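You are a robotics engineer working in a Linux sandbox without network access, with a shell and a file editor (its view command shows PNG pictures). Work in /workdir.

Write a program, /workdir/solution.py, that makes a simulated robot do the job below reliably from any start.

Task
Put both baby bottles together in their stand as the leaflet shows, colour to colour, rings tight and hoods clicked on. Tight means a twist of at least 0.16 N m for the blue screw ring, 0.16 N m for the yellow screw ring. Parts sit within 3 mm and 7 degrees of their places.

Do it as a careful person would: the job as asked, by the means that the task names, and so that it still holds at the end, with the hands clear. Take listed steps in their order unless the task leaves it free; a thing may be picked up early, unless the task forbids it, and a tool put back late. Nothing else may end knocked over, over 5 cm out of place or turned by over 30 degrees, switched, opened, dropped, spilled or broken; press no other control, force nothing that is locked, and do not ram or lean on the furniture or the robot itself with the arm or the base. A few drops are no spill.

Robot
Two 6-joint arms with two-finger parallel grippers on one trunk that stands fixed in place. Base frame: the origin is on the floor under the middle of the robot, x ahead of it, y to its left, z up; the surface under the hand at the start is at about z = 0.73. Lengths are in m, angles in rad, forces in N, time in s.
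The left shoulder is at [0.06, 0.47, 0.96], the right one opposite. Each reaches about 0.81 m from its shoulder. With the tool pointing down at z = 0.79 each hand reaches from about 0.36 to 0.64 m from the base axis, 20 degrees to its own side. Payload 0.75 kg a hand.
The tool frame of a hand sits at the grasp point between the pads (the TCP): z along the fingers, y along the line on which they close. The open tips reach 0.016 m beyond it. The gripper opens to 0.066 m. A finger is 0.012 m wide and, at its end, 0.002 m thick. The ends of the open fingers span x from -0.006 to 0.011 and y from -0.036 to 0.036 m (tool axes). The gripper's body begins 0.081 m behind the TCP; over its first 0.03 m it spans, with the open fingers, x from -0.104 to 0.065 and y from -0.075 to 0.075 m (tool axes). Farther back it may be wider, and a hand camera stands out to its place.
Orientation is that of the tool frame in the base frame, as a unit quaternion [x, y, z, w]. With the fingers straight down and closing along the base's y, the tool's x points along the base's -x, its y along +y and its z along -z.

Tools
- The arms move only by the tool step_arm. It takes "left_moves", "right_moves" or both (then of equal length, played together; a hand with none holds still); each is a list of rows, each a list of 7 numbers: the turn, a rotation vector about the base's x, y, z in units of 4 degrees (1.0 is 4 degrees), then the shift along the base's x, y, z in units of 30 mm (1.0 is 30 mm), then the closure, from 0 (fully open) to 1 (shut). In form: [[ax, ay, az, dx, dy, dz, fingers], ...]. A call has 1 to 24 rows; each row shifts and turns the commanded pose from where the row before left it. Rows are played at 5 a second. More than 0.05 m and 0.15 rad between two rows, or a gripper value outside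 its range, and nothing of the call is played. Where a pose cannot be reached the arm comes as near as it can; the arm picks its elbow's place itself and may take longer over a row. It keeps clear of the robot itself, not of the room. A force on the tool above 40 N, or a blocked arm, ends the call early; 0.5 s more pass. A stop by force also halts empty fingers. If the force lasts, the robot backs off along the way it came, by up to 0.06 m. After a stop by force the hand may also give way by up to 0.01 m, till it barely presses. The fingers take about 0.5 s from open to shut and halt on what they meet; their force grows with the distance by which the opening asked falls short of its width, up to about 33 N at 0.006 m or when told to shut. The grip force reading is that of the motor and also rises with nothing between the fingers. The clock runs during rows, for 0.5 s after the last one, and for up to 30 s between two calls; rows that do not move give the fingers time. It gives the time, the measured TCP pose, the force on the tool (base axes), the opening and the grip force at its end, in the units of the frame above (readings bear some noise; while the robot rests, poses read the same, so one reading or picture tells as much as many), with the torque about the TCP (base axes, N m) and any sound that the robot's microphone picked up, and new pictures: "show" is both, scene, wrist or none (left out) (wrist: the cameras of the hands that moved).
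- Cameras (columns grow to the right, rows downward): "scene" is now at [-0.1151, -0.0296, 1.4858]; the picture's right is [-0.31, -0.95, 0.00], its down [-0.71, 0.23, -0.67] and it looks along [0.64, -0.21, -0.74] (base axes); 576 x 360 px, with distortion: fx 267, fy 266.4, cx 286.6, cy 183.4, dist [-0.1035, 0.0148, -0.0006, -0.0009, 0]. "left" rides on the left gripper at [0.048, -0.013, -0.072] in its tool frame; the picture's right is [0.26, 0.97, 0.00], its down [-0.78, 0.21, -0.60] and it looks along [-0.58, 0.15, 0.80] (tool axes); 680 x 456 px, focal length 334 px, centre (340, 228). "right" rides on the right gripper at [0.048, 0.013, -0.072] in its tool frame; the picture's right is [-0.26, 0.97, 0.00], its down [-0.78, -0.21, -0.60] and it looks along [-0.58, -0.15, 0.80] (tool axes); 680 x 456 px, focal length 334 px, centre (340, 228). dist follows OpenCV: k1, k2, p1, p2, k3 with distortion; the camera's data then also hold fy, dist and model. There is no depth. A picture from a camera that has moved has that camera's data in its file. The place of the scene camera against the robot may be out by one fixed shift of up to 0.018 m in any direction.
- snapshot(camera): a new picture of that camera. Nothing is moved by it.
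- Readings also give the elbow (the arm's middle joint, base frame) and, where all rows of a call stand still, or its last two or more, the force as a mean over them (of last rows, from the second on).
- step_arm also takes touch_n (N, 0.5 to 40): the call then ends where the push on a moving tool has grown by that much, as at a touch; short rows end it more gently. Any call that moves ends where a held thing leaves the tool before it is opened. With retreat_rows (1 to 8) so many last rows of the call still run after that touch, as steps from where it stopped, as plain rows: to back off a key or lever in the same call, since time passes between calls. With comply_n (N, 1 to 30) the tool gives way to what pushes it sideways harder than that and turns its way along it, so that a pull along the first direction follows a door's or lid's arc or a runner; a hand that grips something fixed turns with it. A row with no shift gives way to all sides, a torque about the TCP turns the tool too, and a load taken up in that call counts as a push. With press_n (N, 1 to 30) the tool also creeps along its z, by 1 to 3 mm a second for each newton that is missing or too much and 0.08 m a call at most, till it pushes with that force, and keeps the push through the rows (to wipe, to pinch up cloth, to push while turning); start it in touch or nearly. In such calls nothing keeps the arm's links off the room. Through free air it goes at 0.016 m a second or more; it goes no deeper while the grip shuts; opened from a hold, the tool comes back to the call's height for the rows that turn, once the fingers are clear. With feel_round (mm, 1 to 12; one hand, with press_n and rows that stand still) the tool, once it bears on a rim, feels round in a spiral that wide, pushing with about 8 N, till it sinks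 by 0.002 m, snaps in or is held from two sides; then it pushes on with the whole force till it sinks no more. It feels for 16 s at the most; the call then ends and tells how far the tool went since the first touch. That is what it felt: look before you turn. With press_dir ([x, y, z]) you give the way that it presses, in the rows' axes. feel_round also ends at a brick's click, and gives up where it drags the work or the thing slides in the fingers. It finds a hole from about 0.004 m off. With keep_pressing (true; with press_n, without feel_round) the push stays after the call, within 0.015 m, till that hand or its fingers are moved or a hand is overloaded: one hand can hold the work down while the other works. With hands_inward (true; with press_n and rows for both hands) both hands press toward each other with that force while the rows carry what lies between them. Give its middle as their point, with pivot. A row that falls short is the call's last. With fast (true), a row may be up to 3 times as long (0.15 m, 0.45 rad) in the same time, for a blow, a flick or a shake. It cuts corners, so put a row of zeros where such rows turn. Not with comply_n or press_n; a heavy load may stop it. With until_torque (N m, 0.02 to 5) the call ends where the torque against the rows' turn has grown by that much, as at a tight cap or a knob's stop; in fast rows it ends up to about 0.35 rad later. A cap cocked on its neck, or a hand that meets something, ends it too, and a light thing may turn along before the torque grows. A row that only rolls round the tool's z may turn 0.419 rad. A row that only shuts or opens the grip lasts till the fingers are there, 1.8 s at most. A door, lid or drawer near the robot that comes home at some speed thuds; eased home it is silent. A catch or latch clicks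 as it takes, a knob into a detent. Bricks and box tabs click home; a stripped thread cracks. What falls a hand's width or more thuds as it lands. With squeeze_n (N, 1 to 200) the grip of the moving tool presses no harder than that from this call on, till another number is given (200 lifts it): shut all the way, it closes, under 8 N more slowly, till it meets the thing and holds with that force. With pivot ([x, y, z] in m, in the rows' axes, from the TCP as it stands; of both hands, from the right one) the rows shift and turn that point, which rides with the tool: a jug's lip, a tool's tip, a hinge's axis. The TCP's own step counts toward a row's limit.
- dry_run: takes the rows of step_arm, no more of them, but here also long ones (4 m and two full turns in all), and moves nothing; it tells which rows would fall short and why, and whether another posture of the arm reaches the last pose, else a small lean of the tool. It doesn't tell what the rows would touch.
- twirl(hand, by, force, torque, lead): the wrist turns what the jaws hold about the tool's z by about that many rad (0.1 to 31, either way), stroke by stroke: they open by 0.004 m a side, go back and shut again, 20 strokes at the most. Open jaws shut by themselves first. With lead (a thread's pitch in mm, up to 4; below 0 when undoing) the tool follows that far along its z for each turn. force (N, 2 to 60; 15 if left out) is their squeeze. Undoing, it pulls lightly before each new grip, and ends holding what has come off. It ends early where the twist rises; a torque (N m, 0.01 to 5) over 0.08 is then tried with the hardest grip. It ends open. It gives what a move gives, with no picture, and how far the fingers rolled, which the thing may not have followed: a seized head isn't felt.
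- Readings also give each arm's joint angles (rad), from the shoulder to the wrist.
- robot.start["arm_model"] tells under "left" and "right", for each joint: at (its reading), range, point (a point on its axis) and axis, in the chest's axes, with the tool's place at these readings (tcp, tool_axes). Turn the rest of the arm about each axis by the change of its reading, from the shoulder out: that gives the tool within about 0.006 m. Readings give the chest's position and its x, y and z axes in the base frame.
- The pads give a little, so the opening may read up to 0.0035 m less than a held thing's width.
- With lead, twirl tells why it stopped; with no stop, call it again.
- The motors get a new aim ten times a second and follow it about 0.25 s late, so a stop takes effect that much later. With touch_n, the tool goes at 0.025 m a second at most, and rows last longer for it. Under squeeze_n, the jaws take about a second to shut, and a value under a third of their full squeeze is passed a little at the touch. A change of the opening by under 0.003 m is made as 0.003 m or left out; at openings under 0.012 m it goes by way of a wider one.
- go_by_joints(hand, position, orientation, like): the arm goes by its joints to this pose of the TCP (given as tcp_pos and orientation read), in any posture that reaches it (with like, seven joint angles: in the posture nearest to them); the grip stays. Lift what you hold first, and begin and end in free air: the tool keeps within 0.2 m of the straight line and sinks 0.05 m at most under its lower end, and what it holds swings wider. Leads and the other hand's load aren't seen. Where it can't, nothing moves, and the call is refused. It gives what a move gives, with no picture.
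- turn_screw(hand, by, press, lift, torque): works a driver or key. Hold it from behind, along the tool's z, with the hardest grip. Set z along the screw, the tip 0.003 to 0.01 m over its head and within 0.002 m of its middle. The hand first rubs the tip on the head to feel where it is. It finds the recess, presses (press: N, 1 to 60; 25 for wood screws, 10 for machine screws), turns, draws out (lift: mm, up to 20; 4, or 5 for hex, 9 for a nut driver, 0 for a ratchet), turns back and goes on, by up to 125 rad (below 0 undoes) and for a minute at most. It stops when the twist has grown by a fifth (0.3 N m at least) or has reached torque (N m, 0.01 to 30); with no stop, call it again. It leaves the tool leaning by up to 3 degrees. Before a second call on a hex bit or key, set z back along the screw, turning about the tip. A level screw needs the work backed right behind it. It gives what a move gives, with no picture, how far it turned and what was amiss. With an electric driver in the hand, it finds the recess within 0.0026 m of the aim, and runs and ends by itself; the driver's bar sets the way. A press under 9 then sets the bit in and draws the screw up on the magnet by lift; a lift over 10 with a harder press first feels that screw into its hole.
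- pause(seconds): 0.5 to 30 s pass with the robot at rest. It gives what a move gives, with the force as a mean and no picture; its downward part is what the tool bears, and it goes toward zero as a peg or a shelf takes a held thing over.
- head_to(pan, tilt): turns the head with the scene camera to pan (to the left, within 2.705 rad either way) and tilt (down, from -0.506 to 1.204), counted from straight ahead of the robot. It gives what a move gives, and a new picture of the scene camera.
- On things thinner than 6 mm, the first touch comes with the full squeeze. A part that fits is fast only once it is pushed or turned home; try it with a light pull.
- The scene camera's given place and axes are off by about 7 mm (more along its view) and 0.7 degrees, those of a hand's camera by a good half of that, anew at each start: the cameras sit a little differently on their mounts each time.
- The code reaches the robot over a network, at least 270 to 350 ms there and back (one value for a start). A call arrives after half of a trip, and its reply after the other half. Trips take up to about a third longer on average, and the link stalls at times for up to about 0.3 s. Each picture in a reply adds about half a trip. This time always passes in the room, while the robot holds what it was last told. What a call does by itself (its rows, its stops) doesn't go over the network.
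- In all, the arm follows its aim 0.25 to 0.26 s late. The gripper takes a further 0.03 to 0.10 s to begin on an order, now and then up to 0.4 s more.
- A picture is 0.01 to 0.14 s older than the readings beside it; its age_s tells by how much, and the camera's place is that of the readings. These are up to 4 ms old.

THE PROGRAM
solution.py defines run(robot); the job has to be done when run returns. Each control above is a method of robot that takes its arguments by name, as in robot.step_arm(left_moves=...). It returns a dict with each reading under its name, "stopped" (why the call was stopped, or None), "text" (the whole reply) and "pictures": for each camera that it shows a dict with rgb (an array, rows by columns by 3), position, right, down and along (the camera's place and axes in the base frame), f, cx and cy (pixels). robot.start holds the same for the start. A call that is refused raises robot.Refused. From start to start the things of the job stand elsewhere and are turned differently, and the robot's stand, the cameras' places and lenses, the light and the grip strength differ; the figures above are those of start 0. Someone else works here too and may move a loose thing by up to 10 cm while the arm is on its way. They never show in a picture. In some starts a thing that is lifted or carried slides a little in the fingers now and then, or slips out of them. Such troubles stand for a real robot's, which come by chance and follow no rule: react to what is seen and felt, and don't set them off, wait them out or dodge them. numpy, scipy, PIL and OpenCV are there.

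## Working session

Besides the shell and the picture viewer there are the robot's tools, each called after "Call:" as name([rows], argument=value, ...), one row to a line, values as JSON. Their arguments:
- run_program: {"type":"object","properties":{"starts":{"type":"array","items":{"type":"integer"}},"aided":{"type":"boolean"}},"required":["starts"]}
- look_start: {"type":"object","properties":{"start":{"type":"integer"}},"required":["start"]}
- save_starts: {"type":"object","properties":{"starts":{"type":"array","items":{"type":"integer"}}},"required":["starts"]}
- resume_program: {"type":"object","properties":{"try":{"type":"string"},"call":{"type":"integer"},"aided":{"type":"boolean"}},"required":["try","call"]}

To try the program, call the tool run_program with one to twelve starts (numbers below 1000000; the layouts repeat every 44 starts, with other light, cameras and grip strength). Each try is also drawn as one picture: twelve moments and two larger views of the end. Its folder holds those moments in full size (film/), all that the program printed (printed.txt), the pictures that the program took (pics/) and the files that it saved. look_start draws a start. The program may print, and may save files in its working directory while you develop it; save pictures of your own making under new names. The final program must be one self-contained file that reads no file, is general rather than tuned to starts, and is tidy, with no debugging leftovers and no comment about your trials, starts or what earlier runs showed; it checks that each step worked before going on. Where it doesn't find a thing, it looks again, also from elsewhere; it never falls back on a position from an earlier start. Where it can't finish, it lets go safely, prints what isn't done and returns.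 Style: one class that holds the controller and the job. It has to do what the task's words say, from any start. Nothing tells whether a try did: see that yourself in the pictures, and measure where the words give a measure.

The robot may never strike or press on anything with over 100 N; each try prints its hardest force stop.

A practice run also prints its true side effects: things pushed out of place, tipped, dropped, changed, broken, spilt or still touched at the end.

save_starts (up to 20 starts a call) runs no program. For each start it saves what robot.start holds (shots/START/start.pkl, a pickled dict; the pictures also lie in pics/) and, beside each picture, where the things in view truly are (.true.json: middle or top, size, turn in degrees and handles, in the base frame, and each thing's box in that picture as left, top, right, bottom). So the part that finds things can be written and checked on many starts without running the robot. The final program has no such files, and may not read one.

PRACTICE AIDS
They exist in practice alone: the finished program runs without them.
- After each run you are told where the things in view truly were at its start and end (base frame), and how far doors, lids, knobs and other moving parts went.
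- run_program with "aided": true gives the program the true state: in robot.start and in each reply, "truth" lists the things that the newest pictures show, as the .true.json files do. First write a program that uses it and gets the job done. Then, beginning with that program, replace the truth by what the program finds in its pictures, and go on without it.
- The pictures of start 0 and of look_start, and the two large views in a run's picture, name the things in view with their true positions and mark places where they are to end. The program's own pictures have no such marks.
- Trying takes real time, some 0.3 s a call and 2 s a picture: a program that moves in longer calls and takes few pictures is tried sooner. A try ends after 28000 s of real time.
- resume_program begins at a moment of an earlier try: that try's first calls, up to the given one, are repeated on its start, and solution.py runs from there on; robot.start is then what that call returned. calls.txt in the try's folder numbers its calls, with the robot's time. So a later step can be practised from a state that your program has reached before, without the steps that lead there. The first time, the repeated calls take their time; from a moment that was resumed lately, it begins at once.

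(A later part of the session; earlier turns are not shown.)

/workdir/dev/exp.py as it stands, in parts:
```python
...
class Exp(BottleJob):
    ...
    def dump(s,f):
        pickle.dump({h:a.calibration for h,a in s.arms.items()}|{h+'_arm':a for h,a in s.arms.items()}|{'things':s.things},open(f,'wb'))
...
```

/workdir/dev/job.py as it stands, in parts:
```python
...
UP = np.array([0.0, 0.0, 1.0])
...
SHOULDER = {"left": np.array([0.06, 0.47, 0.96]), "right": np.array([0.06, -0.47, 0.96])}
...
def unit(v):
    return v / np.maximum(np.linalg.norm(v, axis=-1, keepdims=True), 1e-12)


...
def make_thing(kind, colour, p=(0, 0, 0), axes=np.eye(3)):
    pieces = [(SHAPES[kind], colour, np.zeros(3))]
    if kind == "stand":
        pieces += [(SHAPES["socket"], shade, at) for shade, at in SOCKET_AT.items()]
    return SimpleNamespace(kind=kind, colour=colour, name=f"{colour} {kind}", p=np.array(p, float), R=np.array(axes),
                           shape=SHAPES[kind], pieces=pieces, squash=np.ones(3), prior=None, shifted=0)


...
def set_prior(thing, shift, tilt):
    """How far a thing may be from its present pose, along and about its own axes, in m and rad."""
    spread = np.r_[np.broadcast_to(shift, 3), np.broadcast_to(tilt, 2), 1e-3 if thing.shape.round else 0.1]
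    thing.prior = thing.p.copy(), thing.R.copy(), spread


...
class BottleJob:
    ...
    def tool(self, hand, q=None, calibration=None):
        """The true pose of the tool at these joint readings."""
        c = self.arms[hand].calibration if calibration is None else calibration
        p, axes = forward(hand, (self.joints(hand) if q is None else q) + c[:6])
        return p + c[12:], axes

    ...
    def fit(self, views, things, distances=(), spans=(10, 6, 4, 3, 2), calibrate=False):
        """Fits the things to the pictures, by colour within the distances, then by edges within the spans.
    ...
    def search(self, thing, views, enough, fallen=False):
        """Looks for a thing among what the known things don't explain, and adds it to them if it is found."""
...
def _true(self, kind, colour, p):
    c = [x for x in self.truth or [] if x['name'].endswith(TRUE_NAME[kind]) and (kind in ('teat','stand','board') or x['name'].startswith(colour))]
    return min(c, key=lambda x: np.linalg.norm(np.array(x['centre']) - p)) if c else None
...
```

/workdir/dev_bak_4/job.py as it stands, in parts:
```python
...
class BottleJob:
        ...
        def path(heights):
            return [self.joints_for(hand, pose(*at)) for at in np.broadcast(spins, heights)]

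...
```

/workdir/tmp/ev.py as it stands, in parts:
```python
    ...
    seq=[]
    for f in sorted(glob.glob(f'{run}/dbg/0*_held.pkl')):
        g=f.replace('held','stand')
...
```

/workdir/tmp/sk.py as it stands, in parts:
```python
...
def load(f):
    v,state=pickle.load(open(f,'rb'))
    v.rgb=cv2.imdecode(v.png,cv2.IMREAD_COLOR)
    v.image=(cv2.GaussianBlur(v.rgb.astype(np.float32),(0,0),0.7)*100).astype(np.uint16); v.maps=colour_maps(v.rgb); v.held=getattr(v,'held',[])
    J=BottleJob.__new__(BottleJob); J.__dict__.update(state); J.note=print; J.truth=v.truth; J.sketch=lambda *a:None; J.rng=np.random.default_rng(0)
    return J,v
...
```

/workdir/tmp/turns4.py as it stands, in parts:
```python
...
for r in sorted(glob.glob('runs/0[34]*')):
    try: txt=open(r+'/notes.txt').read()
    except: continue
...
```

```bash
cd /workdir && cat > tmp/ev2.py <<'EOF'
import sys; sys.path.insert(0,'dev'); sys.path.insert(0,'tmp')
from sk import *
import job, re
out=[]
for run in sys.argv[2:]:
    try: txt=open(run+'/notes.txt').read()
    except: continue
    L=txt.splitlines()
    helds=sorted(glob.glob(f'{run}/dbg/0*_held.pkl'))
    idx=[i for i,l in enumerate(L) if l.startswith('      held ')]
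    if len(idx)!=len(helds): print(run,'skip',len(idx),len(helds)); continue
    for i,f in zip(idx,helds):
        if i+3>=len(L) or 'lined up 0.013' not in L[i+2] or 'lower 2' not in L[i+3]: continue
        g=f.replace('held','stand'); J,v=load(g); J0,_=load(f); hand=v.hand; part=J0.arms[hand].load
        if not v.truth: continue
        miss=np.array([float(x) for x in re.search(r'miss \[(.*?)\]',L[i+3])[1].split()])
        est=np.array([float(x) for x in re.search(r'0.013 \[(.*?)\]',L[i+2])[1].split()])
        col=part.colour
        a=job._true(J0,'ring',col,0); b=job._true(J0,'bottle',col,0); t=job._true(J0,'teat','tan',part.p)
        if not(a and b and t): continue
        o=unit((part.p-SHOULDER[hand])*[1,1,0]); w=np.cross(UP,o); A=np.array([o,w])
        T=J0.tool(hand,v.q)[1]; y=unit(T[:,1]*[1,1,0]); x=np.cross(y,UP)
        rb=A@(np.array(a['centre'])-b['centre'])*1000; tb=A@(np.array(t['centre'])-b['centre'])*1000
        stack=J0.stacks[col]; teat=make_thing('teat','tan',stack.p+.1058*UP); J0.things=[part]
        set_prior(teat,[.003,.003,.0001],.002); sh,=J0.fit([v],[teat],spans=(12,8,5,3,2))
        rt=A@(part.p-teat.p)*1000; tilt=A@part.R[:,2]
        ok=miss[2]>-3.2
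        out.append(dict(ok=ok,rb=rb,tb=tb,rt=rt,tilt=tilt,miss=A@miss,mz=miss[2],x=A@x,dz=(part.p[2]-stack.p[2])*1000-120,est=A@est,run=run,f=f))
        print(run[5:],f[-13:-9],hand[0],'OK ' if ok else 'blk',f'ring-bottle {rb.round(1)} teat-bottle {tb.round(1)} ring-teat {(rb-tb).round(1)} seen {rt.round(1)} {sh:.2f} tilt {np.degrees(tilt).round(1)} drift {(-A@miss).round(1)} head {(A@x).round(1)}',flush=True)
pickle.dump(out,open(sys.argv[1],'wb'))
EOF
OMP_NUM_THREADS=1 python3 tmp/ev2.py tmp/ev2.pkl runs/03[578]_* runs/045_* runs/05[89]_* > tmp/ev2.txt 2>&1; sort -k4,4 -s tmp/ev2.txt | cut -c1-170; python3 - <<'EOF'
import pickle,numpy as np
o=pickle.load(open('/workdir/tmp/ev2.pkl','rb'))
for ok in (1,0):
    s=[r for r in o if r['ok']==ok]; print('ok' if ok else 'blk',len(s))
    for k in ('rb','tb','rt','tilt','miss','est'):
        E=np.array([r[k] for r in s]); print('  ',k,E.mean(0).round(3),E.std(0).round(3))
    E=np.array([r['rb']-r['tb'] for r in s]); print('   true rt',E.mean(0).round(2),E.std(0).round(2))
EOF
```

```text
037_start0 0302 r OK  ring-bottle [1.4 0.1] teat-bottle [-0.1  1.4] ring-teat [ 1.5 -1.3] seen [-0.3 -0.4] 0.63 tilt [1.  0.2] drift [-0.  -0.6] head [1. 0.]
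037_start0 0425 r OK  ring-bottle [ 2.2 -0.2] teat-bottle [-0.8  0.5] ring-teat [ 3.1 -0.8] seen [ 1.1 -0.9] 0.50 tilt [ 1.8 -0.4] drift [-0.2 -0.7] head [ 1. -0.]
037_start20 0248 r OK  ring-bottle [0. 0.] teat-bottle [0.2 1.4] ring-teat [-0.2 -1.4] seen [-0.1 -1.3] 0.85 tilt [-0.1  0.3] drift [1.3 0.4] head [1.  0.1]
037_start20 0377 r OK  ring-bottle [-1.4  1.5] teat-bottle [-0.7  0.7] ring-teat [-0.7  0.7] seen [-1.9  0.8] 0.84 tilt [-0.5 -0.3] drift [0.4 0.3] head [ 1. -0.]
037_start41 0305 r OK  ring-bottle [ 0.7 -0.7] teat-bottle [-0.7 -0.7] ring-teat [ 1.4 -0. ] seen [ 0.4 -0.5] 0.90 tilt [ 1.9 -0. ] drift [ 1.2 -0.2] head [ 1. -0.]
037_start41 0417 r OK  ring-bottle [-0.6 -0.8] teat-bottle [-0.8  0.6] ring-teat [ 0.2 -1.4] seen [-1.2 -0.4] 0.59 tilt [0.2 0.2] drift [ 0.7 -0. ] head [ 1.  -0.1]
037_start7 0335 l OK  ring-bottle [0. 0.] teat-bottle [-0.7  0.7] ring-teat [ 0.7 -0.7] seen [-1.  -1.5] 0.96 tilt [2.6 0.2] drift [ 0.8 -0.2] head [1.  0.1]
037_start7 0472 r OK  ring-bottle [ 1.4 -0. ] teat-bottle [0. 0.] ring-teat [ 1.4 -0. ] seen [ 0.1 -0.1] 0.74 tilt [ 2.2 -0.7] drift [ 0.5 -0.4] head [ 1. -0.]
038_start21 0235 r OK  ring-bottle [0. 0.] teat-bottle [0. 0.] ring-teat [0. 0.] seen [ 0.8 -0.2] 0.89 tilt [ 0.1 -0.4] drift [0.3 0.1] head [ 1.  -0.1]
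038_start27 0238 r OK  ring-bottle [2.2 0.4] teat-bottle [-0.6  0.8] ring-teat [ 2.8 -0.4] seen [-0.3  0.5] 0.26 tilt [ 1.3 -0.6] drift [ 0.8 -1.3] head [-0.9  0.4]
038_start27 0360 r OK  ring-bottle [ 0.7 -0.7] teat-bottle [ 0.7 -0.7] ring-teat [0. 0.] seen [-1.   0.5] 0.85 tilt [0.7 0.3] drift [0.9 0.2] head [ 1. -0.]
038_start34 0268 r OK  ring-bottle [-0.7 -0.7] teat-bottle [-0.7  0.7] ring-teat [ 0.1 -1.4] seen [ 0.3 -0.9] 0.67 tilt [ 0.  -0.4] drift [-0.9 -2.3] head [ 0. -1.]
038_start34 0388 r OK  ring-bottle [ 0.8 -0.5] teat-bottle [-0.8  0.5] ring-teat [ 1.7 -1.1] seen [-1.3 -0.6] 0.84 tilt [0.1 0. ] drift [ 1.5 -0.4] head [ 1. -0.]
038_start38 0257 r OK  ring-bottle [-1.4  0. ] teat-bottle [-1.4  0. ] ring-teat [0. 0.] seen [0.1 0.7] 0.87 tilt [ 0.7 -0.2] drift [ 0.4 -0.1] head [ 1. -0.]
038_start38 0622 r OK  ring-bottle [-0.6 -0.8] teat-bottle [-0.6 -0.8] ring-teat [0. 0.] seen [-3.   0.4] 0.78 tilt [-0.8  0.6] drift [-1.1  0.2] head [ 1.  -0.1]
038_start42 0252 r OK  ring-bottle [-0.6  0.8] teat-bottle [-0.6  0.8] ring-teat [0. 0.] seen [-2.6  1.7] 0.90 tilt [ 0.  -0.2] drift [1.  0.2] head [ 1.  -0.2]
038_start9 0344 l OK  ring-bottle [ 0.7 -0.7] teat-bottle [-0.7  0.7] ring-teat [ 1.4 -1.4] seen [ 0.7 -1.3] 0.73 tilt [-0.4  0.5] drift [0.  0.3] head [ 1. -0.]
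045_start21 0241 r OK  ring-bottle [-0.6  0.8] teat-bottle [0. 0.] ring-teat [-0.6  0.8] seen [-0.3  0.2] 0.54 tilt [-0.3 -0.2] drift [ 0.5 -0.3] head [-0.9  0.4]
045_start21 0260 r OK  ring-bottle [0. 0.] teat-bottle [0. 0.] ring-teat [0. 0.] seen [ 0.  -1.8] 0.34 tilt [-1.1  0.1] drift [ 1.2 -0.6] head [-0.9  0.4]
045_start28 0243 r OK  ring-bottle [-0.8 -0.7] teat-bottle [-0.7  0.8] ring-teat [-0.1 -1.4] seen [ 0.5 -1.6] 0.74 tilt [0.7 0.2] drift [ 0.2 -0.7] head [ 1.  -0.1]
045_start28 0389 r OK  ring-bottle [0. 0.] teat-bottle [-0.8  0.7] ring-teat [ 0.8 -0.7] seen [-1.1 -0.1] 0.63 tilt [-0.8 -0.4] drift [-1.1 -1.1] head [1.  0.1]
045_start38 0287 r OK  ring-bottle [ 1.4 -0. ] teat-bottle [-0.7  0.7] ring-teat [ 2.1 -0.7] seen [ 1.8 -0.8] 0.62 tilt [0. 0.] drift [-0.1  0.3] head [ 1. -0.]
045_start38 0524 r OK  ring-bottle [-0.8  0.6] teat-bottle [-1.4 -0.2] ring-teat [0.6 0.8] seen [-0.9  1.6] 0.82 tilt [-0.6 -0.3] drift [0.3 0.3] head [ 1.  -0.1]
045_start9 0311 l OK  ring-bottle [0.7 0.7] teat-bottle [0.7 0.7] ring-teat [0. 0.] seen [-0.6 -0.2] 1.00 tilt [0.5 0.1] drift [0. 0.] head [ 1. -0.]
045_start9 0439 r OK  ring-bottle [1.4 0. ] teat-bottle [-0.7  0.7] ring-teat [ 2.1 -0.6] seen [-1.2 -1. ] 0.75 tilt [-0.6 -0.2] drift [ 0.2 -0.1] head [1. 0.]
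058_start28 0280 r OK  ring-bottle [0. 0.] teat-bottle [-0.7  0.8] ring-teat [ 0.7 -0.8] seen [-0.9 -0.8] 0.77 tilt [0.3 0.1] drift [-0.6 -0.4] head [ 1.  -0.1]
058_start28 0435 r OK  ring-bottle [0.7 0.8] teat-bottle [0. 0.] ring-teat [0.7 0.8] seen [-0.8  0.5] 0.66 tilt [-0.3  0.1] drift [0.4 0.3] head [1.  0.1]
058_start9 0336 l OK  ring-bottle [0.7 0.7] teat-bottle [0.7 0.7] ring-teat [0. 0.] seen [ 1.1 -0.3] 0.92 tilt [0.1 0. ] drift [0.8 0.1] head [ 1. -0.]
059_start17 0280 r OK  ring-bottle [-0.7 -0.7] teat-bottle [-0.7 -0.7] ring-teat [0. 0.] seen [-1.8 -1. ] 0.43 tilt [ 2.3 -1.1] drift [ 1.  -3.7] head [-0.9  0.5]
059_start21 0236 r OK  ring-bottle [0. 0.] teat-bottle [ 0.6 -0.8] ring-teat [-0.6  0.8] seen [-0.1 -0.2] 0.96 tilt [ 0.2 -0.5] drift [ 0.1 -0.4] head [-0.9  0.4]
059_start21 0651 r OK  ring-bottle [-0.7  0.7] teat-bottle [0. 0.] ring-teat [-0.7  0.7] seen [-2.3  0.5] 0.77 tilt [ 1.7 -0.3] drift [0.7 0.3] head [ 1. -0.]
059_start9 0299 l OK  ring-bottle [0.  1.4] teat-bottle [-0.7  0.7] ring-teat [0.7 0.7] seen [-0.6  0.3] 0.98 tilt [-0.1  0.3] drift [0.3 0.4] head [ 1. -0.]
059_start9 0512 r OK  ring-bottle [0. 0.] teat-bottle [ 0.7 -0.7] ring-teat [-0.7  0.7] seen [-1.6  1. ] 0.71 tilt [ 0.4 -0. ] drift [0.1 0.4] head [1. 0.]
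037_start0 0295 r blk ring-bottle [1.4 0.1] teat-bottle [-0.7  0.7] ring-teat [ 2.2 -0.6] seen [ 0.8 -1.2] 0.63 tilt [1.2 0.2] drift [ 1.5 -0.1] head [1. 0.]
037_start0 0414 r blk ring-bottle [0. 0.] teat-bottle [-0.8  0.5] ring-teat [ 0.8 -0.5] seen [ 0.  -0.8] 0.52 tilt [ 0.4 -0. ] drift [ 1.4 -0.3] head [ 1. -0.]
037_start0 0420 r blk ring-bottle [0. 0.] teat-bottle [-0.8  0.5] ring-teat [ 0.8 -0.5] seen [-0.7 -0.3] 0.55 tilt [ 0.5 -0.2] drift [ 1.2 -0.6] head [ 1. -0.]
037_start20 0234 r blk ring-bottle [0. 0.] teat-bottle [-0.6  0.8] ring-teat [ 0.6 -0.8] seen [ 0.2 -0.9] 0.87 tilt [0.7 0.1] drift [2.1 0.4] head [1.  0.1]
037_start20 0368 r blk ring-bottle [0. 0.] teat-bottle [0.  1.4] ring-teat [-0.  -1.4] seen [ 0.3 -0.9] 0.75 tilt [ 0.  -0.2] drift [1.4 0.1] head [ 1. -0.]
037_start41 0277 r blk ring-bottle [ 0.7 -0.7] teat-bottle [-0.7  0.7] ring-teat [ 1.4 -1.4] seen [-0.2 -1. ] 0.90 tilt [ 0.9 -0.4] drift [ 1.8 -0.3] head [ 1. -0.]
037_start41 0291 r blk ring-bottle [ 0.7 -0.7] teat-bottle [-0.7  0.7] ring-teat [ 1.4 -1.4] seen [-1.6 -0.5] 0.88 tilt [ 0.4 -0.4] drift [1.8 0. ] head [ 1. -0.]
037_start7 0329 l blk ring-bottle [0. 0.] teat-bottle [-0.7  0.7] ring-teat [ 0.7 -0.7] seen [-1.1 -0.4] 0.94 tilt [0.2 0. ] drift [2.  0.4] head [1. 0.]
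037_start7 0462 r blk ring-bottle [0.7 0.7] teat-bottle [-0.7  0.7] ring-teat [ 1.4 -0. ] seen [ 0.9 -0.6] 0.75 tilt [ 0.6 -0.5] drift [ 2.3 -0.3] head [ 1. -0.]
037_start7 0466 r blk ring-bottle [ 0.7 -0.7] teat-bottle [-1.4  0. ] ring-teat [ 2.1 -0.7] seen [ 0.7 -1. ] 0.77 tilt [ 0.4 -0.4] drift [ 2.1 -0.3] head [ 1. -0.]
038_start21 0228 r blk ring-bottle [0. 0.] teat-bottle [-0.6  0.8] ring-teat [ 0.6 -0.8] seen [ 0.  -0.2] 0.89 tilt [ 0.4 -0.4] drift [ 2.4 -0.3] head [ 1.  -0.1]
038_start34 0377 r blk ring-bottle [-0.5 -0.8] teat-bottle [-0.8  0.5] ring-teat [ 0.3 -1.4] seen [ 0.3 -1.3] 0.72 tilt [-0.3 -0. ] drift [ 1.4 -0.1] head [ 1. -0.]
038_start38 0248 r blk ring-bottle [ 0.7 -0.7] teat-bottle [-0.7  0.7] ring-teat [ 1.4 -1.4] seen [ 1.  -0.5] 0.89 tilt [0.5 0.1] drift [ 2.1 -0.3] head [ 1. -0.]
038_start42 0367 l blk ring-bottle [1.4 0.3] teat-bottle [-0.8  0.5] ring-teat [ 2.2 -0.2] seen [ 2.  -0.4] 0.86 tilt [0.  0.1] drift [ 1.9 -0. ] head [1.  0.2]
038_start9 0327 l blk ring-bottle [0.7 0.7] teat-bottle [0.  1.4] ring-teat [ 0.7 -0.7] seen [-1.1 -0.7] 0.98 tilt [-0.1  0.2] drift [1.2 0.2] head [ 1. -0.]
038_start9 0503 r blk ring-bottle [1.4 0.1] teat-bottle [-0.7  0.7] ring-teat [ 2.1 -0.6] seen [-2.4 -0.4] 0.83 tilt [-0.8 -0.1] drift [1.6 0.4] head [1. 0.]
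038_start9 0519 r blk ring-bottle [-1.4 -0.1] teat-bottle [0. 0.] ring-teat [-1.4 -0.1] seen [-2.8 -1. ] 0.92 tilt [-1.  -0.4] drift [ 0.9 -1. ] head [1. 0.]
038_start9 0525 r blk ring-bottle [ 0.7 -0.7] teat-bottle [0. 0.] ring-teat [ 0.7 -0.7] seen [ 0.1 -0.6] 0.85 tilt [ 0.2 -0.3] drift [ 2.  -0.3] head [1. 0.]
038_start9 0539 r blk ring-bottle [-0.7 -0.7] teat-bottle [-0.7  0.7] ring-teat [ 0.1 -1.4] seen [-0.3 -1.1] 0.83 tilt [-0.6 -0.3] drift [ 1.1 -0.6] head [1. 0.]
038_start9 0575 r blk ring-bottle [0. 0.] teat-bottle [-0.7  0.7] ring-teat [ 0.7 -0.7] seen [-1.4 -0.6] 0.63 tilt [ 0.5 -0.3] drift [ 2.3 -0.3] head [1. 0.]
045_start21 0227 r blk ring-bottle [2.2 0.5] teat-bottle [-0.6  0.8] ring-teat [ 2.8 -0.3] seen [-0.3  0.8] 0.36 tilt [-0.4 -0.1] drift [ 2.4 -0.4] head [-0.9  0.4]
045_start21 0393 r blk ring-bottle [0.7 0.7] teat-bottle [-0.7  0.7] ring-teat [ 1.4 -0. ] seen [-0.1  0.1] 0.71 tilt [0.6 0.2] drift [2.3 0.7] head [ 1. -0.]
045_start38 0503 r blk ring-bottle [0. 0.] teat-bottle [-0.8  0.6] ring-teat [ 0.8 -0.6] seen [-1.2 -0.5] 0.73 tilt [-0.1  0.3] drift [1.9 0.2] head [ 1.  -0.1]
045_start38 0513 r blk ring-bottle [ 0.2 -1.4] teat-bottle [-0.8  0.6] ring-teat [ 1. -2.] seen [-0.7 -0.9] 0.70 tilt [0.3 0.1] drift [2.  0.3] head [ 1.  -0.1]
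045_start38 0518 r blk ring-bottle [ 1.6 -1.2] teat-bottle [-0.8  0.6] ring-teat [ 2.4 -1.8] seen [ 0.8 -0.8] 0.79 tilt [ 2.2 -0.3] drift [ 1.8 -0.3] head [ 1.  -0.1]
058_start28 0241 r blk ring-bottle [0. 0.] teat-bottle [-0.7  0.8] ring-teat [ 0.7 -0.8] seen [ 0.7 -0.6] 0.81 tilt [0.1 0.4] drift [2.2 0.3] head [ 1.  -0.1]
058_start28 0256 r blk ring-bottle [ 0.7 -0.8] teat-bottle [0. 0.] ring-teat [ 0.7 -0.8] seen [ 0.8 -1.3] 0.73 tilt [0.3 0.3] drift [ 3.  -0.4] head [ 1.  -0.1]
058_start28 0270 r blk ring-bottle [ 0.7 -0.8] teat-bottle [-1.3  1.5] ring-teat [ 2.  -2.3] seen [ 1.7 -2.3] 0.93 tilt [0.5 0.1] drift [ 2.1 -0.7] head [ 1.  -0.1]
059_start17 0258 r blk ring-bottle [-0.  -1.4] teat-bottle [-1.4  0. ] ring-teat [ 1.4 -1.4] seen [-2.   0.4] 0.61 tilt [ 0.2 -0.6] drift [ 2.1 -2.2] head [-0.9  0.5]
059_start17 0267 r blk ring-bottle [0. 0.] teat-bottle [-0.7  0.7] ring-teat [ 0.7 -0.7] seen [ 0.8 -0. ] 0.79 tilt [ 1.4 -0.5] drift [ 2.2 -2.5] head [-0.9  0.5]
059_start17 0274 r blk ring-bottle [0.  1.4] teat-bottle [-0.7  0.7] ring-teat [0.7 0.7] seen [-0.6  0.8] 0.53 tilt [ 0.1 -0.1] drift [ 2.4 -0.9] head [-0.9  0.5]
059_start21 0635 r blk ring-bottle [0. 0.] teat-bottle [-0.7  0.7] ring-teat [ 0.7 -0.7] seen [-0.  -0.5] 0.70 tilt [0.4 0.1] drift [ 2.1 -0.2] head [ 1. -0.]
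059_start21 0639 r blk ring-bottle [ 1.4 -0. ] teat-bottle [0. 0.] ring-teat [ 1.4 -0. ] seen [ 0.7 -0.3] 0.69 tilt [0.3 0.1] drift [2.1 0.1] head [ 1. -0.]
059_start21 0644 r blk ring-bottle [ 2.1 -0.7] teat-bottle [-0.7  0.7] ring-teat [ 2.8 -1.4] seen [ 1.2 -1.2] 0.67 tilt [0.9 0.1] drift [ 1.8 -0. ] head [ 1. -0.]
059_start9 0289 l blk ring-bottle [0.7 0.7] teat-bottle [-0.7  0.7] ring-teat [ 1.4 -0. ] seen [-0.5 -0.8] 0.86 tilt [ 0.4 -0.1] drift [ 1.8 -0.7] head [ 1. -0.]
ok 33
   rb [0.191 0.057] [0.924 0.616]
   tb [-0.362  0.305] [0.584 0.612]
   rt [-0.553 -0.208] [1.084 0.876]
   tilt [ 0.007 -0.002] [0.016 0.006]
   miss [-0.353  0.302] [0.639 0.827]
   est [-0.045  0.05 ] [0.509 0.424]
   true rt [ 0.55 -0.25] [0.99 0.75]
blk 35
   rb [ 0.479 -0.182] [0.753 0.632]
   tb [-0.656  0.63 ] [0.358 0.36 ]
   rt [-0.113 -0.618] [1.094 0.587]
   tilt [ 0.006 -0.002] [0.01  0.004]
   miss [-1.905  0.284] [0.439 0.639]
   est [-0.097 -0.148] [0.513 0.354]
   true rt [ 1.13 -0.81] [0.84 0.63]
```

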